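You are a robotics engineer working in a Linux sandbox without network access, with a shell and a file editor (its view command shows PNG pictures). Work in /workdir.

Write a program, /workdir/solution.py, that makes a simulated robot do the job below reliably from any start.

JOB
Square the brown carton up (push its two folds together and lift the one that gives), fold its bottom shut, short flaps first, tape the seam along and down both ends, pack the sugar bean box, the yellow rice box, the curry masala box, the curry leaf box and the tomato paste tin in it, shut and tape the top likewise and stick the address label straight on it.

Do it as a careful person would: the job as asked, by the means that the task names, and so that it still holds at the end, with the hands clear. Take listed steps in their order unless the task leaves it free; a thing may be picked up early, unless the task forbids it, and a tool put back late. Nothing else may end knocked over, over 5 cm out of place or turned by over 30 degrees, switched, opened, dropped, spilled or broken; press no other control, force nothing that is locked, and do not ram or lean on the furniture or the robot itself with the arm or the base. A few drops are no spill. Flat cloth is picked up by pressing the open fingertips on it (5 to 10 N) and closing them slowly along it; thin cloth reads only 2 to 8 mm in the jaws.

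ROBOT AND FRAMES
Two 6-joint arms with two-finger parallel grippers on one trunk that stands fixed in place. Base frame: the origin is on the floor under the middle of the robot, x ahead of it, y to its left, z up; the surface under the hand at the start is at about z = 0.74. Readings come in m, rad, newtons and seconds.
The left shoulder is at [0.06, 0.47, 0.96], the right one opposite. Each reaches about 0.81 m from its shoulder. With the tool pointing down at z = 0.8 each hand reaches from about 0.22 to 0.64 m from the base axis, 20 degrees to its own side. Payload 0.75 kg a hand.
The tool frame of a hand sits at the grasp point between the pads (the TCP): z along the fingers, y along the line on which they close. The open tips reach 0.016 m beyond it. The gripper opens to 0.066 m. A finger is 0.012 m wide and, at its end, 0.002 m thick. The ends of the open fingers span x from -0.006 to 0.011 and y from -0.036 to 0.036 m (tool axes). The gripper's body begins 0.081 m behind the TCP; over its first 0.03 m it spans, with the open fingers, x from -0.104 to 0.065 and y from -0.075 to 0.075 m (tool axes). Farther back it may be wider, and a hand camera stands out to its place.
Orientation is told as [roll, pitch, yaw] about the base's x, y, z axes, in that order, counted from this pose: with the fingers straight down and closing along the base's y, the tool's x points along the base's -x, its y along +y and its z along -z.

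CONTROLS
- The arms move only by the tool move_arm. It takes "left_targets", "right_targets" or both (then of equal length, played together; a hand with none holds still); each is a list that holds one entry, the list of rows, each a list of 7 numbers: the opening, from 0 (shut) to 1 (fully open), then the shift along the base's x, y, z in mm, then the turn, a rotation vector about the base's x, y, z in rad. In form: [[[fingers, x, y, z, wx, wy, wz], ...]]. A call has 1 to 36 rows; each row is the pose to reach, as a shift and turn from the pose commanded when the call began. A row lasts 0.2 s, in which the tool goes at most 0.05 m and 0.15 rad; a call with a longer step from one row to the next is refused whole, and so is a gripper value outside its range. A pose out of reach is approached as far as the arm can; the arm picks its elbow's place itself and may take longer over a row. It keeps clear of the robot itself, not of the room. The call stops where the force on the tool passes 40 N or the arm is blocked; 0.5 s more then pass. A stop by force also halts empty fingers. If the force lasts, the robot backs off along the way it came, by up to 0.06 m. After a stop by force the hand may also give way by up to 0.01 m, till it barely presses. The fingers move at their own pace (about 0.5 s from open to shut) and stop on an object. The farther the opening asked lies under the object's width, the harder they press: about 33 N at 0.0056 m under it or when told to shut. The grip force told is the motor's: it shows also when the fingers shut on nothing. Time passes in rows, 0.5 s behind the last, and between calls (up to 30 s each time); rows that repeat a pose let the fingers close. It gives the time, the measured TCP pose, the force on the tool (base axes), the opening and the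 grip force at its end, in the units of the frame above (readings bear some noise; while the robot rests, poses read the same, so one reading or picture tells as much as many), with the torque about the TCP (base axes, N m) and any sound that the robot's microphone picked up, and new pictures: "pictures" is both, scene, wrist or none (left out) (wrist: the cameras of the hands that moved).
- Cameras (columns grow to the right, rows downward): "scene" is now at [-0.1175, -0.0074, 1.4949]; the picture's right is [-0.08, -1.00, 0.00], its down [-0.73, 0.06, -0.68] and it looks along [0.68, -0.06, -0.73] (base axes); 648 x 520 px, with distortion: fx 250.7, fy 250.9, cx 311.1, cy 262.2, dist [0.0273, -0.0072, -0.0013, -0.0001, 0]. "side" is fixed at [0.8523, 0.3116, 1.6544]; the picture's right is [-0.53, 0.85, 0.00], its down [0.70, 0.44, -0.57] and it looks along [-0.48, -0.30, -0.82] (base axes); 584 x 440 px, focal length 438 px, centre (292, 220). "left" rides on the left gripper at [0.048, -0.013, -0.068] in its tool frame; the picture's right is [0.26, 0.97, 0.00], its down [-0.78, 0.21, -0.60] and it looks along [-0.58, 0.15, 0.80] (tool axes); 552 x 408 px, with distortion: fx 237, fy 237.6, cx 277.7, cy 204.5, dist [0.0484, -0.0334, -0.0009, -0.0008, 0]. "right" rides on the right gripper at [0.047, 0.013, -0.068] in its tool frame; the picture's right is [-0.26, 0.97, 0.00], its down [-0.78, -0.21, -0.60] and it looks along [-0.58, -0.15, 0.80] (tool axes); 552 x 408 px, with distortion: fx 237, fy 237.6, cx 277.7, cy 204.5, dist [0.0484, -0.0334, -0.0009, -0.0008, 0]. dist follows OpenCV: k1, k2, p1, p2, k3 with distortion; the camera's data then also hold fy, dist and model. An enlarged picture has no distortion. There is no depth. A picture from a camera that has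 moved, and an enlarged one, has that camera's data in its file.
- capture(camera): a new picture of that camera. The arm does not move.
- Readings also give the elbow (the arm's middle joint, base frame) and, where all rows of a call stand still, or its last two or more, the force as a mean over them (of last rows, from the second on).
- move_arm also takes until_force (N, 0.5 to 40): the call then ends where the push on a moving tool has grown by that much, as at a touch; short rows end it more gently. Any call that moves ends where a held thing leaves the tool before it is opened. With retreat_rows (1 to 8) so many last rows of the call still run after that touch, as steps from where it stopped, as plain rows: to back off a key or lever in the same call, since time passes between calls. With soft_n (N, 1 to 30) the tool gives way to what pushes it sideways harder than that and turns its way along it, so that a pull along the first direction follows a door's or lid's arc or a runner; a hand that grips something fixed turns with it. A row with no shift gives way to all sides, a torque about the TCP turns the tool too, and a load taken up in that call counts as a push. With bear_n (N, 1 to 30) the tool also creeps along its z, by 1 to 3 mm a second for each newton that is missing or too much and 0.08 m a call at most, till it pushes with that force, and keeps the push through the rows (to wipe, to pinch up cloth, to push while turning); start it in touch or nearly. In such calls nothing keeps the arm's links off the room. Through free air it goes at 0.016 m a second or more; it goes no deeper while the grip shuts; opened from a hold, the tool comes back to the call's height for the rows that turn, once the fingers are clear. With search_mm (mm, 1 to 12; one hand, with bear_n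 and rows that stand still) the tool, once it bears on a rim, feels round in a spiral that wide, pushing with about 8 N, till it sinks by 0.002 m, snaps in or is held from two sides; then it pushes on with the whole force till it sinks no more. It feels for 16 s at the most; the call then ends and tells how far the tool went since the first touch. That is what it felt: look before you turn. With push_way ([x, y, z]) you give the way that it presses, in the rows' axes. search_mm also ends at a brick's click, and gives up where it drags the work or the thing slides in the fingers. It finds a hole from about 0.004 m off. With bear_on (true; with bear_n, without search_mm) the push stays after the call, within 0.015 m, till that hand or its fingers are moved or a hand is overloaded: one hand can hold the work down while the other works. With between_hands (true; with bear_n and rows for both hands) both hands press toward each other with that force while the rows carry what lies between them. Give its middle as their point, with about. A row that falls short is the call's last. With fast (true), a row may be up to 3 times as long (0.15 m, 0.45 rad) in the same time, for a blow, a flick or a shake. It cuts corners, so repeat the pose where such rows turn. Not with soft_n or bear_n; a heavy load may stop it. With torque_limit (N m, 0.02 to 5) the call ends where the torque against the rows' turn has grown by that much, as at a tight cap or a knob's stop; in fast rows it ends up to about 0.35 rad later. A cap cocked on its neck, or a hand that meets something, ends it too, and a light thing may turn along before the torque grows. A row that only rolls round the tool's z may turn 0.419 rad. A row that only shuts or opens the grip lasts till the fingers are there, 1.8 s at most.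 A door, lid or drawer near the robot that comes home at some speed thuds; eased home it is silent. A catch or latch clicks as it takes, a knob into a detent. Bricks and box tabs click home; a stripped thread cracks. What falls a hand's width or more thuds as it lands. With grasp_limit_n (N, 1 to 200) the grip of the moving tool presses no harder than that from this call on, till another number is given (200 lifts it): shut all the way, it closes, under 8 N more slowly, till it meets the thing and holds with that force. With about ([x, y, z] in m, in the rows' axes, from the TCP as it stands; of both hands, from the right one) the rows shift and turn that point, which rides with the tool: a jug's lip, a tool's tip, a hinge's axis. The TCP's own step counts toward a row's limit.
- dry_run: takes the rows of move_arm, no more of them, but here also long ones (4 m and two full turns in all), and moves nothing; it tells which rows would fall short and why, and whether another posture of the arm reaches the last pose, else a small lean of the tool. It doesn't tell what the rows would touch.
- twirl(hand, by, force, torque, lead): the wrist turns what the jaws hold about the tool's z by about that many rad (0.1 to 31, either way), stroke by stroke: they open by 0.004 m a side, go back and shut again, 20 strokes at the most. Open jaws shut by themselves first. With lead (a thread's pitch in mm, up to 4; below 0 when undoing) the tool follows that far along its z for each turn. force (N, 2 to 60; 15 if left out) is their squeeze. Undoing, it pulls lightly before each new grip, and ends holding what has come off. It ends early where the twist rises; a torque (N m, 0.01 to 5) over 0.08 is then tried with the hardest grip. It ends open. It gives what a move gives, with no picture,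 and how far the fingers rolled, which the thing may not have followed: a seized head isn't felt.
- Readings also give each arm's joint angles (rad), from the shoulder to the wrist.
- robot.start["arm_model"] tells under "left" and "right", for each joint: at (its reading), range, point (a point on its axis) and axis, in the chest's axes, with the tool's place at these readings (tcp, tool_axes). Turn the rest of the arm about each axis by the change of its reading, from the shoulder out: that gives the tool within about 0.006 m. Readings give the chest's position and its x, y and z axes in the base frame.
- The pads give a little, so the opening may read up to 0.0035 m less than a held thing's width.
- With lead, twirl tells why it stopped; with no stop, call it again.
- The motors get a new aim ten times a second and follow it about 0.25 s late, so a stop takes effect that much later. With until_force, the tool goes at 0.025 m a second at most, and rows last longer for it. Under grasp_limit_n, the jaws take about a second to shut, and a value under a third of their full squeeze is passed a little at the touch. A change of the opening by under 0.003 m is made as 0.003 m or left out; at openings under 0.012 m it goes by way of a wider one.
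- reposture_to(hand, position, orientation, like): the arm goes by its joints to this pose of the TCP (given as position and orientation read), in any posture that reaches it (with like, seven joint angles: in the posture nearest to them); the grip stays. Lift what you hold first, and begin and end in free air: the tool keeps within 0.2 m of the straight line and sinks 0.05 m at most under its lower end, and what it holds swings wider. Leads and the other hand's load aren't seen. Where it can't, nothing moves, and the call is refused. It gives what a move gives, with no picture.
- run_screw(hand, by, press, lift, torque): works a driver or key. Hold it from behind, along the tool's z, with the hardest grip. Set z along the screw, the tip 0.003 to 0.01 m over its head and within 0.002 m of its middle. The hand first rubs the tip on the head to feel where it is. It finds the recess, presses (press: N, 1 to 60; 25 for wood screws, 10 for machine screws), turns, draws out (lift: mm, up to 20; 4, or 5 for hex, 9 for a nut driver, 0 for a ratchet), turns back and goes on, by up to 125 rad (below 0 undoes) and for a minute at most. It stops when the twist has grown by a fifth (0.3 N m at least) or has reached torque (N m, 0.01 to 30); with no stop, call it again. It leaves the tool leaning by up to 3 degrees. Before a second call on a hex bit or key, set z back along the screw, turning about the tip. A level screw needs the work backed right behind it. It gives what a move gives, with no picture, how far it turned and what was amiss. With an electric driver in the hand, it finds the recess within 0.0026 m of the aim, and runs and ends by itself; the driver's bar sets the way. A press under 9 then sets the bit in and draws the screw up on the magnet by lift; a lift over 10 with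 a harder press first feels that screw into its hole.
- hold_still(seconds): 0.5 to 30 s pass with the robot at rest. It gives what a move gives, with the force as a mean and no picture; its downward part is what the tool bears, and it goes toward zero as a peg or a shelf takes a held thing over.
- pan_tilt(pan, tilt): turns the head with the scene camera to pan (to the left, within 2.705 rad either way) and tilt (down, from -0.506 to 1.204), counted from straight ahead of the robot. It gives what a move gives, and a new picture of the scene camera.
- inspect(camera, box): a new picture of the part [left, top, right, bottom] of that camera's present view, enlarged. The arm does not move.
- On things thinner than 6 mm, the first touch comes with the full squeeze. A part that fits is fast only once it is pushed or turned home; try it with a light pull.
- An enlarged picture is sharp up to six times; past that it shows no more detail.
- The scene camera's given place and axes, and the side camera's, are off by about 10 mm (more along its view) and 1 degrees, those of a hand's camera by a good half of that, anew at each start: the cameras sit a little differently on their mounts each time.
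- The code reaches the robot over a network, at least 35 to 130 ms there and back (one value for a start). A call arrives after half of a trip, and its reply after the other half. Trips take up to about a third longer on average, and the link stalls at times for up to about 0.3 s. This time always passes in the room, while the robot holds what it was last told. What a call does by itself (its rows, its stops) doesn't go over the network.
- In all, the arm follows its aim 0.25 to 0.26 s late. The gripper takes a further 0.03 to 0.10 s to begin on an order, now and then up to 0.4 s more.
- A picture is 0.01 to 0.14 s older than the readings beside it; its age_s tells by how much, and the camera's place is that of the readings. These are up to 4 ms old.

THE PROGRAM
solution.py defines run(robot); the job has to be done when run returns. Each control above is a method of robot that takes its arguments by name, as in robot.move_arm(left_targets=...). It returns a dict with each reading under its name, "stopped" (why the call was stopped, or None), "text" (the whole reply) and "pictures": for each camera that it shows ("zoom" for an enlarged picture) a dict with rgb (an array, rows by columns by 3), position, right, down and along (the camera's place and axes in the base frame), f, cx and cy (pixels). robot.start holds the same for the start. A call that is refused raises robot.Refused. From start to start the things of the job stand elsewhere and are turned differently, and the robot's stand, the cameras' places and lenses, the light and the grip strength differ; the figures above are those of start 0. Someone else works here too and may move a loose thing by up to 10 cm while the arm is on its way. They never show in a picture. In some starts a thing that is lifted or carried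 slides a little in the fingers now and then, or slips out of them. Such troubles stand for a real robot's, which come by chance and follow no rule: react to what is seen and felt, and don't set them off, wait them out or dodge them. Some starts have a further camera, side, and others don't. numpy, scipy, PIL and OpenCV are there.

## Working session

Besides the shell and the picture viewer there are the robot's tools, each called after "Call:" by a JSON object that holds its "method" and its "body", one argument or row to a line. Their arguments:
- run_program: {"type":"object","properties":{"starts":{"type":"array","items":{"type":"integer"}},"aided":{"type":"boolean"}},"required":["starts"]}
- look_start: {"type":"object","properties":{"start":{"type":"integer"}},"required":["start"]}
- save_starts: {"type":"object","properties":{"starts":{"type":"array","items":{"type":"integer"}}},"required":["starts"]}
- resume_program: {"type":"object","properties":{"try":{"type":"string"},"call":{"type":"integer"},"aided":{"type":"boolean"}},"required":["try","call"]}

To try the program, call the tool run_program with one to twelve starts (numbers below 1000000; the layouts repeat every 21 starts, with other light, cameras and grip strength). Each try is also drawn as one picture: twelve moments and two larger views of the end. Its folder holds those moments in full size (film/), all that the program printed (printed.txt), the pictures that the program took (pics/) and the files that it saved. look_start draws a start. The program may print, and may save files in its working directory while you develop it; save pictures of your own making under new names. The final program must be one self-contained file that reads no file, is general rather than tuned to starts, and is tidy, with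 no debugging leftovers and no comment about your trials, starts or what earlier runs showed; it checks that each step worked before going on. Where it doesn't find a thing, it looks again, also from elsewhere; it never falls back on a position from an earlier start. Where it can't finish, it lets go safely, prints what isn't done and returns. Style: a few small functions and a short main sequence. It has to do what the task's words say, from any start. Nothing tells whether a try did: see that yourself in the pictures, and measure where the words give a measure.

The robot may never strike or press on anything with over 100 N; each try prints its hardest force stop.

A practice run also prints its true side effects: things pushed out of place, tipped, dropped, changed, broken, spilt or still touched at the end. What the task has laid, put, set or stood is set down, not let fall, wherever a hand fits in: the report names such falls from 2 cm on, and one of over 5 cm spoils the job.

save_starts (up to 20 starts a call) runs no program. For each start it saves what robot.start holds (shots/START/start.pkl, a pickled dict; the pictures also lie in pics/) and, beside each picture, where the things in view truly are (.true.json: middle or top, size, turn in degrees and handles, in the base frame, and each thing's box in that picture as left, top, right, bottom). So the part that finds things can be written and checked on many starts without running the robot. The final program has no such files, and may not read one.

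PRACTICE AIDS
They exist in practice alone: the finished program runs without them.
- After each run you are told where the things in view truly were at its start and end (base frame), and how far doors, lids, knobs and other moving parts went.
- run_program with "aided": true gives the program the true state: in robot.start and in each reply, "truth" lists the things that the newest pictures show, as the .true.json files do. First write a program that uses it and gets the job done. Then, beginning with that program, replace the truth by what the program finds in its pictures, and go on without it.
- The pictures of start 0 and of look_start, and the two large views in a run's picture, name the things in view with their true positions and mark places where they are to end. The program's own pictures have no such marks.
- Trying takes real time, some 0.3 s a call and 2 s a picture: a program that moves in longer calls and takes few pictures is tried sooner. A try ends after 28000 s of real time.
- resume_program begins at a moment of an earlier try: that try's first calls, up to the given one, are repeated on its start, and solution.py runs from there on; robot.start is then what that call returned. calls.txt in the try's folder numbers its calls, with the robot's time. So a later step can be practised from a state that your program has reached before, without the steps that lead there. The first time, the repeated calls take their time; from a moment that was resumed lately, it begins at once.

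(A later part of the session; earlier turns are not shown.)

```bash
cd /workdir && cat src/c_eyes.py
```

```text
# ---------------------------------------------------------------- looking

SPOT = vec(0.362, -0.045, TABLE)
PLACES = [vec(x, y, TABLE) for y in (0.36, 0.12, -0.36, -0.12) for x in (0.33, 0.56)]


class Eyes:
    """The cameras, with their true places as far as they are known."""

    def __init__(self, rig):
        self.rig = rig
        self.whole = View(rig.robot.start['pictures']['scene'])
        self.white = {'scene': table_colour([self.whole])}
        self.fix = {name: np.zeros(6) for name in ('scene', 'left', 'right')}
        self.mount = {}
        for arm in rig.arms:
            view = View(rig.robot.start['pictures'][arm.name])
            self.mount[arm.name] = (arm.read_R.T @ (view.position - arm.read_p), arm.read_R.T @ view.axes)

    def on_head(self, view, fix):
        return view.placed(view.position + fix[:3], turn(fix[3:]) @ view.axes)

    def on_hand(self, view, name, p, R, fix):
        position, axes = self.mount[name]
        return view.placed(p + R @ (position + fix[:3]), R @ turn(fix[3:]) @ axes)

    def scene(self, at=SPOT, half=0.3):
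        """The scene camera's view, enlarged to so many metres either side of a point."""
        whole = self.on_head(self.whole, self.fix['scene'])
        middle, reach = whole.project(at), half * whole.scale(at) * whole.size / whole.size[0]
        box = np.r_[np.maximum(middle - reach, 0), np.minimum(middle + reach, whole.size)]
        view = View(self.rig.call('inspect', camera='scene', box=[int(b) for b in box])['pictures']['zoom'])
        return self.on_head(view, self.fix['scene']).balance(self.white['scene'])

    def hand(self, arm):
        view = View(self.rig.call('capture', camera=arm.name)['pictures'][arm.name])
        view = self.on_hand(view, arm.name, arm.p, arm.R, self.fix[arm.name])
        return view.balance(self.white[arm.name]) if arm.name in self.white else view

    def aimed(self, arm, target, along, distance, up):
        """The tool pose at which the hand's camera looks at a point."""
        position, axes = self.mount[arm.name]
        R = tool(along, -up) @ axes.T
        return target - distance * unit(along) - R @ position, R

    def from_above(self, at):
        """A place as the nearer hand sees it."""
        arm = self.rig.left if at[1] > -0.05 else self.rig.right
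        out = unit((at - vec(0.06, -0.47 * arm.side, 0)) * [1, 1, 0])
        postures = [joints_for(arm.side, *self.aimed(arm, at - 0.08 * out, lean * out - Z, 0.4, out)) for lean in (0.2, 0.5, 0.8, 1.1)]
        self.rig.sweep(arm, max(postures, key=lambda q: min(arm.margin(q), 0.1)))
        view = self.hand(arm)
        self.rig.park(arm)
        return view

    def seek(self, name, find, half, *stages):
        """What find(view, place) gives first, looking at each stage's places from the head and then from a hand."""
        for places in stages:
            for look, at in itertools.product((lambda at: self.scene(at, half), self.from_above), places):
                found = find(look(at), at)
                if found is not None:
                    return found
        raise Failed(f'the {name} was not found')


def survey(rig, eyes, arm, middle, dice, count=12):
    """Pictures of the flat carton from varied postures of one arm, each with its joint readings."""
    postures = []
    for _ in range(20000):
        along = heading(dice.uniform(0, 2 * np.pi)) * dice.uniform(0, 1.3) - Z
        p, R = eyes.aimed(arm, middle + vec(*dice.uniform(-0.05, 0.05, 2), 0), along, dice.uniform(0.27, 0.38), dice.randn(3))
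        q = joints_for(arm.side, p, R)
        if len(postures) >= count / 2:
            q = wrap(q * [1, 1, 1, 1, -1, 1] + [0, 0, 0, np.pi, 0, np.pi])
        if arm.margin(q) > 0.15 and all(0.15 < at[0] < 0.52 and at[1] * arm.side < 0.15 and at[2] > 0.95
                                        for at in (p, p - 0.2 * R[:, 2])):
            postures.append(q)
        if len(postures) == count:
            break
    shots = []
    while postures:
        q = postures.pop(int(np.argmin([norm(q - arm.q) for q in postures])))
        try:
            rig.reposture(arm, q)
        except rig.robot.Refused:
            continue
        shots.append((eyes.hand(arm), arm, arm.q - arm.offset))
    rig.park(arm)
    white = eyes.white.setdefault(arm.name, table_colour([view for view, _, _ in shots]))
    return [(view.balance(white), arm, q) for view, arm, q in shots]


def locate_flat(eyes):
    """The flat carton's pose, and the view that shows it."""
    guess = find_flat(eyes.scene(half=0.5))
    view = eyes.scene(vec(*guess[:2], TABLE), 0.3)
    return fit([view], [card_mask(view)], flat, guess, vec(0.03, 0.03, 0.1))[0], view


def moved(before, after, reach):
    """How far a thing that reaches so far from its middle has moved between two poses."""
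    return norm(vec(*(after - before)[:2], reach * wrap(after[2] - before[2])))


def calibrate(rig, eyes):
    """Find the joints' and cameras' true zero from views of the flat carton."""
    dice = np.random.RandomState(0)
    for _ in range(3):
        pose, scene = locate_flat(eyes)
        shots = [shot for arm in rig.arms for shot in survey(rig, eyes, arm, vec(*pose[:2], TABLE), dice)]
        if moved(pose, locate_flat(eyes)[0], 0.2) > 0.003:
            continue

        def place(x):
            fix = dict(zip(rig.arms, x[9:].reshape(2, 12)))
            return [eyes.on_head(scene, x[3:9])] + [
                eyes.on_hand(view, arm.name, *chain(arm.side, q + fix[arm][:6])[:2], fix[arm][6:]) for view, arm, q in shots]

        views = [scene] + [view for view, _, _ in shots]
        spread = np.r_[0.03, 0.03, 0.1, [0.012] * 3, [0.02] * 3, ([0.04] * 6 + [0.005] * 3 + [0.008] * 3) * 2]
        x, support = fit(views, [card_mask(v) for v in views], flat, np.r_[pose, np.zeros(30)],
                         spread, (0.08, 0.05, 0.03, 0.015, 0.008, 0.004, 0.003), place)
        log('calibration', round(support, 2), len(shots), x[:3])  #D
        if support > 0.5:
            eyes.fix['scene'] = x[3:9]
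            for arm, fix in zip(rig.arms, x[9:].reshape(2, 12)):
                arm.rezero(fix[:6])
                eyes.fix[arm.name] = fix[6:]
            return
    raise Failed('the flat carton was not seen well enough')


def fit_carton(view, shape, guess):
    """The numbers of a shape of the carton that suit a view best, or None if it has another shape."""
    mask, spread = card_mask(view), vec(0.03, 0.03, 0.15, 0.3, 0.3)[:len(guess)]
    best = (0.66, None)
    for dyaw, dx, dy in itertools.product((0, 0.4, -0.4), (0, 0.07, -0.07), (0, 0.07, -0.07)):
        x = fit([view], [mask], shape, guess + vec(dx, dy, dyaw, 0, 0)[:len(guess)], spread, (0.06, 0.03, 0.015, 0.008, 0.004))[0]
        best = max(best, (agreement(view, mask, shape(x)), x), key=lambda b: b[0])
        if best[0] > 0.75:
            break
    dbg_fit(view, shape, x if best[1] is None else best[1], best[0], (dyaw, dx, dy))  #D
    return best[1]


class Box:
    """Where the standing carton is: the middle of its rim, and its axes towards the near end (m) and the left side (w)."""

    def __init__(self, pose, height):
        self.pose, self.top = pose[:3], vec(*pose[:2], TABLE + height)
        self.m = heading(pose[2])
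        self.w = np.cross(self.m, Z)

    def at(self, along, across=0.0, up=0.0):
        return self.top + along * self.m + across * self.w + up * Z


class Job:
    """The robot, and what it knows of the things of the job."""

    def __init__(self, robot):
        self.rig = Rig(robot)
        self.eyes = Eyes(self.rig)
        self.carton = self.bench = self.gun = None

    def see(self, shape, *angles, near=None):
        """Find the carton in the expected shape, with the angles (degrees) that it should about have."""
        guess = np.r_[self.carton[:3] if near is None else near, np.radians(angles)]
        self.carton = self.eyes.seek('carton in the expected shape', lambda view, _: fit_carton(view, shape, guess), 0.3,
                                     [np.concatenate(shape(guess)).mean(0)])
        self.rig.ang()  #D
        return self.carton
```

```bash
cd /workdir && cat dev/job.py dev/job2.py
```

```text
# ---------------------------------------------------------------- the carton

def camera_up(along, closing, up=Z):
    """Of the two tool postures for these directions, the one with the hand's camera on the given side."""
    return min((tool(along, s * closing) for s in (1, -1)), key=lambda R: R[:, 0] @ up)


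def by_tip(tip, R, x=0.005):
    """The tool pose that puts the fingertips at a point; x picks a place across their 12 mm."""
    return tip - R @ vec(x, 0, 0.0165), R


def lag(arm, way):
    """How far the arm is held back in a direction; it presses with about 1.2 N for each millimetre."""
    return (arm.aim_p - arm.p) @ way


def nail(arm, at, u, lean=18):
    """The pose that sets the edge of the shut fingertips against a fold of the lying carton."""
    n = np.cross(Z, u)
    return by_tip(at, camera_up(rot(n, arm.side * lean) @ -Z, n, arm.side * u), 0.011)


def push_folds(rig, eyes, push, higher):
    """Push on both folds of the flat carton, just where its layers meet; gives its pose."""
    for _ in range(4):
        pose = locate_flat(eyes)[0]
        u = heading(pose[2])
        fold = dict(zip(rig.arms, on_table([vec(-0.205, -0.02, 0), vec(0.205, -0.02, 0)], pose)))

        def beside(arm, out, up):
            return nail(arm, fold[arm] + arm.side * out * u + up * Z, u)

        for a in rig.arms:
            rig.reach(a, [beside(a, -0.03, 0.06), beside(a, 0, 0)], 0, height=0.95)
        if norm((locate_flat(eyes)[0] - pose) * [1, 1, 0.2]) < 0.005:
            break
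        park(rig)
    rig.move({rig.left: [beside(rig.left, *at) for at in ((-0.03, 0.017), (0.024, 0.017), (0.009, 0.014))],
              rig.right: [beside(rig.right, 0.009, up) for up in (0.06, 0.03, 0.012)]}, speed=0.06)
    rig.move({a: [beside(a, 0.009, 0)] for a in rig.arms}, speed=0.03)
    rig.show('down')
    level = {rig.left: rig.left.p[2] + 0.0003, rig.right: rig.right.p[2] + 0.0052 + higher}
    rig.move({a: [(vec(*a.aim_p[:2], level[a] + 0.002),), (vec(*a.aim_p[:2], level[a]),)] for a in rig.arms}, speed=0.03)
    rig.settle(*rig.arms, within=0.0007)
    for _ in range(12):
        held = np.mean([lag(a, -a.side * u) for a in rig.arms])
        log(round(held, 4), [float(round(a.p[2] - level[a], 4)) for a in rig.arms], rig.left.force, rig.right.force)
        if held > push - 0.001:
            break
        step = min(push - held + 0.001, 0.004 if held < 0.005 else 0.008)
        rig.move({a: [(a.aim_p - a.side * u * step + (level[a] - a.p[2]) * Z,)] for a in rig.arms}, speed=0.03)
    rig.show('push')
    return pose


def square_up(rig, eyes):
    """Push the folds together, lift the right one and bend the walls past square, so that they spring back to it."""
    left, right = rig.arms
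    for push, higher in ((0.014, 0), (0.018, 0.0015)):
        pose = push_folds(rig, eyes, push, higher)
        u = heading(pose[2])
        start = {a: a.p + a.R @ vec(0.011, 0, 0.0165) for a in rig.arms}

        def slope(degrees):
            return u * np.cos(np.radians(degrees)) + Z * np.sin(np.radians(degrees))

        def pushing(d):
            slide = np.interp(d, (25, 85), (0, 0.05)) * u
            stop = np.interp(d, (30, 85), (0, 0.02)) * slope(d) + np.interp(d, (2, 15, 40), (push, push, 0.003)) * u
            press = np.interp(d, (2, 15, 40, 70, 85, 135), (push, push, 0.005, 0.006, 0.009, 0.008))
            corner = WIDTH * (slope(d) - slope(2)) - press * slope(np.interp(d, (0, 60, 85, 135), (0, 30, 75, 120)))
            return {left: nail(left, start[left] + slide + stop + 0.002 * Z, u, np.interp(d, (15, 85), (18, 33))),
                    right: nail(right, start[right] + slide + corner, u)}

        def bend(arms, *angles, speed=0.06):
            return rig.move({a: [pushing(d)[a] for d in angles] for a in arms}, speed=speed, spin=0.4)

        for d in (6, 10, 15): bend(rig.arms, d, speed=0.03); rig.snap(); rig.ang()
        bend(rig.arms, 22, speed=0.03)
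        rig.show('22')
        x, support = locate(eyes, tube, np.r_[pose - np.r_[0.006 * u[:2], 0], np.radians(22)], vec(0.01, 0.02, 0.1, 0.2))
        if x[3] > np.radians(17) and support > 0.35:
            break
        rig.move({a: [(a.aim_p + 0.022 * a.side * u,), (a.aim_p + 0.022 * a.side * u + 0.06 * Z,)] for a in rig.arms}, speed=0.05)
        park(rig)
    else:
        raise Failed('the carton did not open')
    bend(rig.arms, *np.linspace(30, 87, 8))
    rig.show('87'); rig.snap(); rig.ang()
    rig.shift(left, 0.08 * Z - 0.09 * u)
    park(rig, left)
    bend([right], *np.linspace(94, 135, 6))
    rig.show('135', right); rig.snap(); rig.ang()
    rig.call('hold_still', seconds=12)
    bend([right], *np.linspace(128, 100, 4))
    rig.shift(right, 0.06 * Z + 0.03 * u, speed=0.08)
    park(rig, right)
    return locate(eyes, tube, np.r_[pose[:2] - 0.04 * u[:2], pose[2], np.pi / 2], vec(0.03, 0.04, 0.15, 0.3))[0]


def stand_up(rig, pose):
    """Pinch the short bottom flaps of the lying carton, stand it on its top flaps and turn it to the working place."""
    left, right = rig.arms
    centre, u = vec(*pose[:2], TABLE + 0.0885), heading(pose[2])
    n = np.cross(Z, u)
    stand = vec(np.clip(centre[0] - 0.07, 0.285, 0.345), SPOT[1] + 0.02, TABLE)

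    def carried(arm, share, clear, twist=0):
        Q = rot(Z, (-90 - np.degrees(pose[2])) * share + twist) @ rot(u, -90 * share)
        middle = centre + (stand - centre) * share + (SPOT - stand) * twist / TWIST
        middle[2] = TABLE + clear + 0.136 * np.sin(share * np.pi / 2) + 0.0885 * np.cos(share * np.pi / 2)
        return middle + Q @ (arm.side * u * (LENGTH + CARD) / 2 - 0.114 * n + height * Z), Q @ R

    def ways():
        steps = [(0, 0)] + [(s, 0.055 - 0.04 * s) for s in np.linspace(0, 1, 7)] + [(1, 0)]
        lift = {a: [(carried(a, 0, 0)[0] - 0.06 * R[:, 2], R)] + [carried(a, *s) for s in steps] for a in rig.arms}
        return lift, [carried(left, 1, 0, t) for t in np.linspace(0, TWIST, 10)]

    for pitch, height in ((33, 0.035), (26, 0.035), (20, 0.03), (14, 0.025), (8, 0.02)):
        R = camera_up(rot(u, -pitch) @ n, u)
        lift, twist = ways()
        if min(left.posture(lift[left] + twist)[1], right.posture(lift[right])[1]) > 0.1:
            break
    log('pitch', pitch, round(left.posture(lift[left] + twist)[1],2), round(right.posture(lift[right])[1],2))
    rig.reach(left, lift[left] + twist, 0.6)
    rig.reach(right, lift[right], 0.6)
    rig.move({a: lift[a][1:2] for a in rig.arms}, speed=0.06, free=True)
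    rig.settle(*rig.arms)
    rig.move({a: [(None, None, 0)] for a in rig.arms}, hold=4)
    rig.show('pinch')
    rig.move({a: lift[a][2:] for a in rig.arms}, speed=0.1, spin=0.5)
    rig.show('stood')
    let_go(rig, right)
    park(rig, right)
    rig.move({left: twist}, speed=0.1, spin=0.5)
    let_go(rig, left)
    park(rig, left)


def let_go(rig, arm):
    """Open the fingers and draw them up off a flap."""
    rig.go(arm, grip=0.5, hold=2)
    rig.go(arm, arm.aim_p + 0.06 * Z, tool(-Z, arm.aim_R[:, 1]), speed=0.08)


TWIST = 70


class Box:
    """Where the standing carton is: the middle of its rim, and its axes towards the near end and the left side."""

    def __init__(self, pose, height):
        self.pose, self.top = pose, vec(*pose[:2], TABLE + height)
        self.m = heading(pose[2])
        self.w = np.cross(self.m, Z)

    def at(self, along, across=0.0, up=0.0):
        return self.top + along * self.m + across * self.w + up * Z


class Flap:
    """A flap of the standing carton: a point of its hinge, the outward way, and the tool's axes for each of its angles."""

    def __init__(self, hinge, out, axes, rest=0):
        self.hinge, self.out, self.axes, self.rest = hinge, out, axes, rest

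    def pose(self, degrees, off=0.005):
        t, r = np.radians(degrees), np.interp(degrees, (55, 100), (0.07, 0.045))
        return by_tip(self.hinge + r * (Z * np.cos(t) - self.out * np.sin(t)) + off * (self.out * np.cos(t) + Z * np.sin(t)),
                      self.axes(degrees), 0)


def fold(rig, flaps, angle, seconds=0):
    """Fold flaps in, each with the shut fingers of one hand, and hold them."""
    ways = {arm: [flap.pose(flap.rest, 0.03)] + [flap.pose(a) for a in np.linspace(flap.rest, angle, 12)] for arm, flap in flaps.items()}
    for arm, way in ways.items():
        rig.reach(arm, way, 0, height=flaps[arm].hinge[2] + 0.13)
    rig.move(ways, speed=0.08)
    rig.snap('scene'); rig.ang('held'); rig.show('', *flaps)
    if seconds:
        rig.call('hold_still', seconds=seconds)


def release(rig, flaps, angle):
    rig.move({arm: [flap.pose(a) for a in np.linspace(angle, 30, 6)] + [(flap.pose(0)[0] + 0.04 * Z,)]
              for arm, flap in flaps.items()}, speed=0.1)


def far_flap(box, across=0.0):
    def axes(angle):
        lean = np.interp(angle, (0, 45, 90), (0.2, 0.33, 0.25)) * box.m - np.interp(angle, (0, 15, 45), (0.35, 0.3, 0)) * box.w
        return camera_up(-Z - lean, box.w, -box.m)

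    return Flap(box.at(-LENGTH / 2, across, -0.004), -box.m, axes)


def long_flap(box, arm, along=0.0, rest=0):
    out = -arm.side * box.w
    return Flap(box.at(along) + WIDTH / 2 * out, out, lambda _: camera_up(-Z - 0.8 * out, box.m, out), rest)


def fold_short(rig, box):
    """Bend both short flaps far in, so that they spring back to level."""
    near = Flap(box.at(LENGTH / 2, 0, -0.004), box.m, lambda a: camera_up(-Z - np.interp(a, (60, 130), (0.5, 0.1)) * box.m, box.w, box.m))
    flaps = {rig.left: near, rig.right: far_flap(box)}
    fold(rig, flaps, 162, 8)
    release(rig, flaps, 162)


def fold_long(rig, box):
    flaps = {arm: long_flap(box, arm) for arm in rig.arms}
    fold(rig, flaps, 93, 8)
    release(rig, flaps, 93)


def fold_top(rig, box, splay):
    """Shut the packed carton. The goods leave only the far flap room to be bent far in, so one hand always holds."""
    left, right = rig.arms
    far = far_flap(box, 0.015)
    near = Flap(box.at(LENGTH / 2, 0.028, -0.004), box.m,
                lambda a: camera_up(-Z - np.interp(a, (40, 90), (0.5, 0.2)) * box.m - 0.18 * box.w, box.m, -box.w))
    flaps = {arm: long_flap(box, arm, -0.02, rest) for arm, rest in zip(rig.arms, splay)}
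    fold(rig, {left: near, right: far}, 95)
    rig.shift(left, -0.024 * Z, speed=0.04)
    rig.move({right: [far.pose(a) for a in np.linspace(105, 162, 6)]}, speed=0.08)
    rig.snap(); rig.ang('far'); rig.show()
    rig.call('hold_still', seconds=8)
    release(rig, {right: far}, 162)
    fold(rig, {right: flaps[right]}, 93)
    rig.shift(right, -0.014 * Z, speed=0.04); rig.snap(); rig.ang('right'); rig.show()
    rig.shift(left, 0.12 * Z, speed=0.1)
    fold(rig, {left: flaps[left]}, 96, 8)
    release(rig, {left: flaps[left]}, 96)
    hold_shut(rig, box)
    rig.snap(); rig.ang('shut')
    rig.shift(right, 0.08 * Z - 0.06 * box.w, speed=0.1)
    park(rig, right)


# ---------------------------------------------------------------- taping

ROLLER = vec(0.232, -0.036, 0.003)
CARRY = vec(0.2, -0.45, 2.3, 0, 0.5, -2.6)


class Gun:
    """The tape gun in the right hand. Its axes: along the handle, towards the roll, and up as it lies."""

    def __init__(self, rig, eyes):
        self.rig, self.eyes, self.arm, self.home = rig, eyes, rig.right, None

    def tool_pose(self, origin, axes):
        R = axes @ self.axes.T
        return origin - R @ self.origin, R

    def upright(self, roller, m, lean):
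        """The tool pose for a place of the roller, with the handle leaning towards m."""
        axes = rot(np.cross(Z, m), lean) @ np.column_stack([-Z, -m, np.cross(Z, m)])
        return self.tool_pose(roller - axes @ ROLLER, axes)

    def lying(self, pose):
        """The hand's pose on the lying gun and its posture above it, from which the wrist can turn the gun upright."""
        origin, axes = vec(*pose[:2], TABLE + GUN_LEVEL), about_z(pose[2])
        for tilt in (0, 3, -3, 6, -6, 9, -9, 12, -12):
            p, R = self.tool_pose(origin, rot(axes[:, 0], tilt) @ axes)
            q, margin = self.arm.posture([(p + 0.05 * Z, R), (p, R)], lambda q: q[3] + q[5] < 0)
            if margin > 0.07:
                return p, R, q
        raise Failed('the tape gun is out of reach')

    def take(self, pose):
        """Grip the handle leaning, so that it comes to rest against the palm."""
        rig, arm = self.rig, self.arm
        self.axes = tool(rot(Y, -44) @ -Z, -Y).T
        self.origin = self.axes @ vec(-0.04, 0, 0.006)
        p, R, q = self.lying(pose)
        rig.go(arm, grip=0.8)
        rig.assume(arm, CARRY)
        rig.assume(arm, q)
        rig.go(arm, p, R, speed=0.08, free=True)
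        rig.settle(arm)
        rig.go(arm, grip=0, hold=4)
        rig.show('shut', arm)
        self.home = pose if self.home is None else self.home
        arm.load = (4.0, self.origin + self.axes @ vec(0.11, 0.005, 0))
        rig.shift(arm, 0.05 * Z, speed=0.06)
        rig.sweep(arm, CARRY)
        self.origin, self.axes = rot(Y, -5) @ self.origin, rot(Y, -5) @ self.axes

    def measure(self):
        """See how the gun has settled in the fingers."""
        arm = self.arm

        def held(x):
            return turn(x[3:]) @ self.origin + x[:3], turn(x[3:]) @ self.axes

        def shape(x):
            origin, axes = held(x)
            return [arm.p + (origin + part @ axes.T) @ arm.R.T for part in GUN_RED]

        view = self.eyes.scene(np.concatenate(shape(np.zeros(6))).mean(0), 0.2)
        x, support = fit([view], [view.colour(*RED, value=0.15)], shape, np.zeros(6), vec(0.004, 0.002, 0.004, 0.01, 0.1, 0.01),
                         (0.025, 0.012, 0.006, 0.004))
        draw(view, f'fit{self.rig.n:03d}', shape(x)); self.rig.keep(view, 'gun', p=arm.p, R=arm.R, origin=self.origin, axes=self.axes); log('gun', (x[:3] * 1000).round(1), np.degrees(x[3:]).round(1), round(support, 2))
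        self.origin, self.axes = held(x)
        return support

    def put_back(self):
        rig, arm = self.rig, self.arm
        p, R, q = self.lying(self.home)
        rig.sweep(arm, CARRY)
        rig.sweep(arm, q)
        rig.go(arm, p + 0.012 * Z, speed=0.06, free=True)
        rig.settle(arm)
        rig.snap(); rig.thing('gun'); rig.show('over', arm)
        rig.go(arm, p - 0.003 * Z, speed=0.03)
        arm.load = (0.0, np.zeros(3))
        rig.go(arm, p)
        rig.snap(); rig.thing('gun'); rig.show('down', arm)
        rig.go(arm, grip=0.8, hold=2)
        rig.shift(arm, 0.06 * Z, speed=0.08)
        park(rig, arm)


def hold_shut(rig, box):
    """Press both long flaps down near the near end, with one open finger on each."""
    p, R = by_tip(box.at(0.08), camera_up(-Z - 0.3 * box.m, box.w, box.m), 0)
    rig.reach(rig.left, [(p + 0.08 * Z, R), (p, R)], 1.0, height=p[2] + 0.09)
    rig.go(rig.left, p - 0.014 * Z, speed=0.05)
    rig.show('hold', rig.left)


def tape_seam(rig, box, gun):
    """Roll the tape up the far wall, along the seam and down the near wall, and cut it."""
    left, right = rig.arms

    def way(*points):
        return [gun.upright(box.at(along - 0.122, 0, up + 0.0025), box.m, lean) for along, up, lean in points]

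    def roll(*points):
        for pt in points:
            rig.move({right: way(pt)}, speed=0.04, spin=0.4, hold=1); B = np.array([box.m, box.w, Z])
            log(rig.n, pt, (B @ (right.p + right.R @ (gun.origin + gun.axes @ ROLLER) - box.at(pt[0] - .122, 0, pt[1] + .0025)) * 1000).round(), (B @ right.force).round())

    start = (-0.04, -0.048, 3)
    p, R_up = way(start)[0]
    beside = vec(p[0] - 0.05, p[1] - 0.17, max(p[2] + 0.04, 1.08))
    rig.sweep(right, joints_for(right.side, beside, R_up))
    gun.measure()
    rig.move({right: way(start)}, speed=0.1, free=True)
    rig.settle(right)
    gun.measure()
    roll((-0.016, -0.048, 3), (0.012, -0.048, 3), (0.012, -0.012, 3), (0.012, -0.001, 5), (0.014, 0.002, 8),
         (0.03, -0.006, 10), (0.08, -0.006, 10))
    pin, R = by_tip(box.at(-0.03, 0.058, 0.0025), camera_up(-Z - 0.4 * box.w - 0.1 * box.m, box.m, box.w), 0)
    rig.shift(left, 0.05 * Z, speed=0.06)
    rig.shift(left, 0.2 * box.w + 0.04 * Z)
    rig.glide(left, pin + 0.06 * Z + 0.17 * box.w + 0.08 * box.m, R)
    roll((0.16, -0.006, 15), (0.23, -0.006, 25))
    rig.go(left, pin + 0.03 * Z, free=True)
    rig.go(left, pin - 0.016 * Z, speed=0.05)
    roll((0.255, -0.004, 25), (0.27, -0.004, 30), (0.272, -0.008, 45), (0.262, -0.02, 50), (0.246, -0.02, 50),
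         (0.231, -0.022, 50), (0.231, -0.045, 50), (0.231, -0.068, 50), (0.231, -0.068, 44), (0.234, -0.068, 38), (0.238, -0.068, 32), (0.29, -0.055, 35), (0.31, 0.03, 50))
    rig.move({left: [(left.aim_p + 0.06 * Z,)], right: [(right.aim_p + 0.06 * Z,)]}, speed=0.08)
    park(rig, left)
    rig.go(right, vec(0.36, -0.28, 1.17), R_up)
```

```bash
cd /workdir && cat dev/job3.py dev/job4.py
```

```text
# ---------------------------------------------------------------- turning over

def tip_on_end(rig, box):
    """Hold the upturned carton between the fingertips by its long walls and roll it onto its far end."""
    m, w = box.m, box.w
    press = 0.0

    def holding(arm, degrees, clear, gap=0.0):
        t, (x, y, yaw) = np.radians(degrees), box.pose + (END_POSE - box.pose) * degrees / 90
        Q = about_z(yaw - box.pose[2]) @ rot(w, degrees)
        middle = vec(x, y, TABLE + clear + 0.136 * np.cos(t) + 0.1235 * np.sin(t))
        tip = middle + Q @ (0.03 * m + 0.015 * Z - arm.side * (WIDTH / 2 + CARD + gap - press) * w)
        return by_tip(tip, Q @ camera_up(arm.side * w, m))

    steps = [(0, 0.01)] + [(d, 0.012) for d in range(10, 91, 10)] + [(90, 0)]
    for a in rig.arms:
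        rig.reach(a, [holding(a, 0, 0.03, 0.03), holding(a, 0, 0)] + [holding(a, *s) for s in steps], 1.0, height=1.02)
    rig.move({a: [holding(a, 0, 0, 0.012)] for a in rig.arms}, speed=0.05, free=True)
    rig.settle(*rig.arms)
    for _ in range(5):
        rig.move({a: [holding(a, 0, 0)] for a in rig.arms}, speed=0.03)
        held = np.mean([lag(a, a.side * w) for a in rig.arms])
        log('lag', round(press, 4), round(held, 4), rig.left.force, rig.right.force)
        if held > 0.008:
            break
        press += min(0.0095 - held, 0.006)
    for part in (steps[:4], steps[4:7], steps[7:]):
        rig.move({a: [holding(a, *s) for s in part] for a in rig.arms}, speed=0.1, spin=0.5)
        held = np.mean([lag(a, a.side * w) for a in rig.arms])
        press += np.clip(0.009 - held, -0.002, 0.003)
        rig.snap(); rig.ang(f'{held:.4f}'); rig.show()
    rig.move({a: [holding(a, 90, 0, press + 0.025), holding(a, 90, 0.1, press + 0.04)] for a in rig.arms}, speed=0.08)
    park(rig)


def set_upright(rig, pose):
    """Pinch the long top flaps of the carton that stands on end, roll it onto its bottom and bend those flaps outwards."""
    centre, m = vec(*pose[:2], 0), heading(pose[2])
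    w = np.cross(m, Z)

    def holding(arm, degrees, clear, splay):
        share, t = degrees / 90, np.radians(degrees)
        Q = rot(Z, (90 + TWIST - np.degrees(pose[2])) * share) @ rot(w, degrees)
        middle = centre + (PACKING * [1, 1, 0] - centre) * share + (TABLE + clear + 0.1235 * np.cos(t) + 0.055 * np.sin(t)) * Z
        out = rot(Z, arm.side * splay)
        hinge = 0.0512 * m - arm.side * (WIDTH + CARD) / 2 * w + 0.008 * Z
        return middle + Q @ (hinge + out @ (0.063 * m)), Q @ out @ camera_up(-m - 0.22 * Z, w)

    def ways(arm):
        p, R = holding(arm, 0, 0, 0)
        return ([(p - 0.06 * R[:, 2], R), (p, R)], [holding(arm, d, 0.01, min(8 + d / 3, 28)) for d in range(0, 91, 15)] + [holding(arm, 90, 0, 28)],
                [holding(arm, 90, 0, s) for s in np.linspace(37, 65, 4)])

    for a in rig.arms:
        rig.reach(a, sum(ways(a), []), 0.6)
    rig.move({a: ways(a)[0][1:] for a in rig.arms}, speed=0.06, free=True)
    rig.settle(*rig.arms)
    rig.move({a: [(None, None, 0)] for a in rig.arms}, hold=4)
    rig.show('pinch')
    rig.move({a: ways(a)[1] for a in rig.arms}, speed=0.1, spin=0.5)
    rig.snap(); rig.ang(); rig.show('stood')
    rig.move({a: ways(a)[2] for a in rig.arms}, speed=0.08, spin=0.5)
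    rig.snap(); rig.ang(); rig.show('splay')
    rig.call('hold_still', seconds=8)
    rig.move({a: [holding(a, 90, 0, s) for s in (50, 35)] for a in rig.arms}, speed=0.08, spin=0.5)
    rig.move({a: [(None, None, 0.5)] for a in rig.arms}, hold=2)
    rig.move({a: [(a.aim_p - 0.06 * a.aim_R[:, 2],)] for a in rig.arms}, speed=0.08)
    park(rig)


PACKING = vec(0.39, -0.034, TABLE)
END_POSE = vec(0.405, -0.035, np.radians(170))


# ---------------------------------------------------------------- packing

def lattice(*spans, step=0.013):
    return block(*[np.linspace(a, b, int((b - a) / step) + 2) for a, b in spans])


HAND = np.concatenate([lattice((-0.035, 0.035), (-0.075, 0.075), (-0.105, -0.07)),
                       lattice((-0.104, -0.04), (-0.022, 0.022), (-0.13, -0.081)),
                       lattice((0.035, 0.065), (-0.025, 0.025), (-0.1, -0.06)),
                       lattice((-0.035, 0.035), (-0.035, 0.035), (-0.22, -0.11), step=0.03)])


def hand_points(opening):
    """Points that fill the hand, in its tool axes."""
    return np.concatenate([HAND] + [block((-0.001 - 0.4 * d, 0.005, 0.011 + 0.2 * d), (opening / 2, opening / 2 + 0.003 + 0.4 * d), (0.0165 - d,))
                                    * [1, s, 1] for d in np.arange(0, 0.08, 0.007) for s in (1, -1)])


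def clearance(points, solids):
    """Least distance of points from blocks; below zero inside one."""
    edges = solids[:, [4, 2, 1]] - solids[:, :1]
    size = np.linalg.norm(edges, axis=2)
    out = np.abs((points - solids.mean(1)[:, None]) @ (edges / size[..., None]).transpose(0, 2, 1)) - size[:, None] / 2
    return (np.linalg.norm(np.maximum(out, 0), axis=2) + np.minimum(out.max(2), 0)).min()


def free_way(arm, options, solids, opening, first):
    """(room, poses) of a way down to one of the options: (cost, position, axes, held points in the tool's axes)."""
    hand = hand_points(opening)
    slopes = [0 * X] + [s * heading(a) for s in (0.15, 0.4) for a in np.arange(8) * np.pi / 4]

    def room_at(p, R, points):
        return clearance(p + points @ R.T, solids) if arm.margin(joints_for(arm.side, p, R)) > 0.07 else -1

    ranked = sorted(((min(room_at(p, R, hand), 0.01), cost, p, R, held) for cost, p, R, held in options), key=lambda o: o[1] - o[0])
    best = (-0.02, -1, None)
    for room, cost, p, R, held in ranked[:20]:
        start, points = p - first * R[:, 2], np.r_[hand, held]
        inward = np.cross(Z, vec(0.06, -0.47 * arm.side, 0) - p)
        for lean, slope in itertools.product((0, 12, 24), slopes):
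            way, least = [], room
            for t in np.linspace(0, 1, 13)[1:]:
                if least - cost > best[0] + 0.0005:
                    way.append((start + t * (0.975 - start[2]) * (Z + slope), rot(inward, lean * t) @ R))
                    least = min(least, room_at(*way[-1], points))
            if least - cost > best[0] + 0.0005:
                best = (least - cost, least, [way[-1], (start, R), (p, R)])
    return best[1:]


def leaning(yaw, tilt, roll):
    """Tool axes closing across a heading, leant by tilt towards the heading and rolled about it."""
    a = heading(yaw)
    return rot(a, roll) @ tool(-Z - np.tan(np.radians(tilt)) * a, np.cross(a, Z))


def solid(size, pose, floor=0.0):
    return on_table([block((-size[0] / 2, size[0] / 2), (-size[1] / 2, size[1] / 2), (floor, floor + size[2]))], pose)[0]


def filling(thing, pose):
    """Points that fill a thing on the table."""
    length, width, height = thing.size
    if thing.round:
        return drum(*pose[:2], width / 2, TABLE + np.linspace(0, height, 4))
    return on_table([lattice((-length / 2, length / 2), (-width / 2, width / 2), (0, height))], pose)[0]


def plan_grasp(rig, thing, pose, solids):
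    """(room, way down, arm) for the better hand."""
    options, points = [], filling(thing, pose)
    for yaw, tilt, roll, off in itertools.product(pose[2] + np.radians(range(0, 360, 30 if thing.round else 180)), (10, 2, 18, 26),
                                                  range(-24, 25, 6), (0,) if thing.round else (0, 0.012, -0.012)):
        level = max(0.45 * thing.size[2], 0.004 + 0.036 * np.sin(np.radians(abs(roll))))
        p, R = by_tip(vec(*pose[:2], TABLE + level) + off * heading(yaw), leaning(yaw, tilt, roll))
        options.append((0.0001 * abs(tilt - 10) + 0.00001 * roll ** 2 + 0.2 * abs(off), p, R, (points - p) @ R))
    return max(((*free_way(arm, options, solids, 0.066, 0.55 * thing.size[2] + 0.011), arm) for arm in rig.arms), key=lambda plan: plan[0])


def plan_drop(arm, thing, held, slot, box, solids):
    """(room, way down) to set a held thing crosswise on a point in the carton."""
    options = []
    for way, tilt, roll, off in itertools.product((1, -1), (-4, 3, 10, 17), range(-20, 21, 4), (0, 0.005, -0.005, 0.01, -0.01)):
        R = leaning(box.pose[2] + way * np.pi / 2, tilt, roll)
        points = held @ R.T
        p = slot + off * box.w - vec(*points.mean(0)[:2], points[:, 2].min())
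        options.append((0.3 * (np.ptp(points[:, 2]) - thing.size[2]) + 0.3 * abs(off), p, R, held))
    return free_way(arm, options, solids, min(thing.size[1] + 0.01, 0.066), 0)


FEEDER = [block((-0.036, 0.085), (-0.06, 0.06), (0, 0.075)), block((-0.057, 0), (-0.038, 0.038), (0.073, 0.077))]
GUN = [block((-0.066, 0.245), (-0.05, 0.012), (0, 0.055)), block((0.069, 0.179), (0, 0.082), (0, 0.055))]
STAND = block((-0.3, 0.17), (-0.7, 0.7), (0.6, 0.83))
FLOOR = 0.0075
SLOTS = {SUGAR: (0.058, -0.005, 0, 0), RICE: (-0.012, -0.008, 0, 0.011), MASALA: (0.06, -0.003, 0.042, 0),
         LEAF: (-0.01, 0.026, 0.042, 0.014), TIN: (-0.012, -0.046, 0.042, 0.016)}


class Bench:
    """What lies on the table besides the carton, and the moves that carry the goods."""

    def __init__(self, rig, eyes):
        self.rig, self.eyes = rig, eyes
        self.goods = {}
        for thing in GOODS:
            self.seek(thing)
        self.label = find_label(eyes.scene(vec(0.58, 0.28, 0.8), 0.25))
        self.gun = find_gun(eyes.scene(vec(0.42, -0.36, TABLE), 0.3))

    def views(self, near, half):
        """Views of a place from the head and from a hand, and then of the whole table."""
        rig, eyes = self.rig, self.eyes
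        places = [vec(x, y, TABLE) for y in (0.36, 0.12, -0.36, -0.12) for x in (0.33, 0.56)]
        for stage in ([] if near is None else [vec(*near[:2], TABLE)], places):
            for at in stage:
                yield eyes.scene(at, half), at
            for at in stage:
                arm = rig.left if at[1] > -0.05 else rig.right
                out = unit(at - vec(0.06, -0.47 * arm.side, TABLE))
                poses = [eyes.aimed(arm, at - 0.08 * out, lean * out - Z, 0.4, out) for lean in (0.2, 0.5, 0.8)]
                park(rig, *[a for a in rig.arms if a is not arm])
                rig.sweep(arm, max((joints_for(arm.side, *pose) for pose in poses), key=lambda q: min(arm.margin(q), 0.1)))
                yield eyes.hand(arm), at
            park(rig)

    def seek(self, thing):
        for view, at in self.views(self.goods.get(thing), 0.2):
            pose = thing.find(view, at, 0.2)
            if pose is not None:
                self.goods[thing] = pose
                return pose
        raise Failed(f'the {thing.name} was not found')

    def solids(self, parts, without):
        return np.array([*parts, STAND, *on_table(FEEDER, self.label), *on_table(GUN, self.gun),
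                         *(solid(thing.size, pose) for thing, pose in self.goods.items() if thing is not without)])

    def pick(self, thing, parts):
        """Take a thing off the table; gives the arm, the way it took, and the thing's points in the tool's axes."""
        rig, pose = self.rig, self.seek(thing)
        room, way, arm = plan_grasp(rig, thing, pose, self.solids(parts, thing))
        log(thing.name, pose, arm.name, round(room, 4))
        if room < 0.001:
            raise Failed(f'there is no room to grip the {thing.name}')
        park(rig, *[a for a in rig.arms if a is not arm])
        rig.go(arm, grip=1.0, grasp_limit_n=200)
        rig.sweep(arm, joints_for(arm.side, *way[0]))
        rig.go(arm, *way[1], speed=0.1, free=True)
        view = self.eyes.hand(arm); seen = thing.track(view, pose)
        rig.keep(view, 'hand', pose=pose, name=thing.name); log('  seen', seen, thing.dbg); rig.thing(thing.name)
        if seen is None or norm((seen - pose) * [1, 1, 0.06]) > 0.012:
            rig.go(arm, *way[0])
            raise Failed(f'the {thing.name} was not where it had been seen')
        spin = about_z(seen[2] - pose[2])
        way = [(vec(*seen[:2], 0) + spin @ (p - vec(*pose[:2], 0)), spin @ R) for p, R in way]
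        rig.go(arm, *way[1], speed=0.05)
        rig.settle(arm)
        rig.go(arm, *way[2], speed=0.05)
        rig.show('down', arm)
        if lag(arm, -Z) < 0.007:
            rig.go(arm, grip=0, hold=5, grasp_limit_n=12)
        held = (filling(thing, seen) - arm.p) @ arm.R
        if abs(arm.width - thing.size[1]) > 0.008 or arm.grip:
            rig.move({arm: [(None, None, 1.0)] * 3 + way[1::-1]}, grasp_limit_n=200)
            raise Failed(f'the {thing.name} was not gripped')
        rig.move({arm: way[1::-1]}, speed=0.1)
        return arm, way, held

    def lay(self, arm, thing, way, slide=0 * X):
        """Set the held thing down by a way, after sliding it along just above its place."""
        rig, (p, R) = self.rig, way[-1]
        rig.sweep(arm, joints_for(arm.side, *way[0]))
        rig.go(arm, p + 0.007 * Z, R, speed=0.08, free=True)
        rig.settle(arm)
        rig.move({arm: [(p + slide + 0.005 * Z,), (p + slide - 0.001 * Z,)]}, speed=0.03)
        rig.show('set', arm)
        if abs(arm.width - thing.size[1]) > 0.008:
            raise Failed(f'the {thing.name} slipped')
        rig.go(arm, grip=min((thing.size[1] + 0.009) / 0.066, 1), hold=3, grasp_limit_n=200)
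        rig.move({arm: [(p + slide + 0.03 * Z,), way[0]]}, speed=0.08)
        park(rig, arm)

    def set_aside(self, thing, parts):
        """Move a thing from the working place to free room on the table."""
        arm, way, held = self.pick(thing, parts)
        pose, (p, R), solids = self.goods[thing], way[-1], self.solids([*parts, WORKING_PLACE], thing)
        points = p + np.r_[hand_points(0.066), held] @ R.T
        shifts = [vec(x - pose[0], -arm.side * y - pose[1], 0) for x in np.arange(0.32, 0.6, 0.02) for y in np.arange(0.2, 0.48, 0.02)]
        shift = max((d for d in shifts if all(arm.margin(joints_for(arm.side, p + d + up * Z, R)) > 0.1 for up in (0, 0.2))),
                    key=lambda d: min(clearance(points + d, solids), 0.03) - 0.02 * norm(d))
        self.lay(arm, thing, [(p + shift + 0.2 * Z, R), (p + shift, R)])
        self.goods[thing] = pose + shift


WORKING_PLACE = solid((0.33, 0.25, 0.1), vec(0.354, -0.024, np.radians(160)))


def retry(rig, step, tries=4):
    """Do a step again, from parked arms, if it fails."""
    for left in reversed(range(tries)):
        try:
            return step()
        except Failed as trouble:
            log('RETRY', trouble)
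            if not left:
                raise
            withdraw(rig)


def withdraw(rig):
    for arm in rig.arms:
        rig.go(arm, grip=1.0, hold=2, grasp_limit_n=200)
        if arm.aim_p[2] < 0.97:
            rig.go(arm, vec(*arm.aim_p[:2], 0.98), speed=0.08)
    park(rig)


def clear_place(rig, eyes, bench):
    parts = flat(locate_flat(eyes)[0])
    for thing in GOODS:
        if clearance(filling(thing, bench.goods[thing]), WORKING_PLACE[None]) < 0:
            retry(rig, lambda: bench.set_aside(thing, parts))


def find_open(eyes, guess):
    x = locate(eyes, opened, guess, vec(0.03, 0.03, 0.15, 0.3, 0.3))[0]
    return x


def opened(x):
    return carton(x, STANDING, upper=vec(0, x[3], 0, x[4]), lower=SHUT)


def pack(rig, eyes, bench, x):
    def put_in():
        box, parts = Box(x[:3], FLOOR), opened(x)
        arm, _, held = bench.pick(thing, parts)
        room, way = plan_drop(arm, thing, held, box.at(along, across, up), box, np.array(parts))
        log('drop', round(room, 4))
        bench.lay(arm, thing, way, slide * box.m)
        del bench.goods[thing]

    for thing, (along, across, up, slide) in SLOTS.items():
        retry(rig, put_in)
        x = find_open(eyes, x); box = Box(x[:3], FLOOR)
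    log(*[(t['name'][:12], ((vec(*t['centre']) - box.top) @ np.c_[box.m, box.w, Z]).round(3), t['yaw'], t['tilt']) for t in rig.last.get('truth', []) if t['name'] in [g.name for g in GOODS] and norm(vec(*t['centre']) - box.top) < .13])
    return x
```

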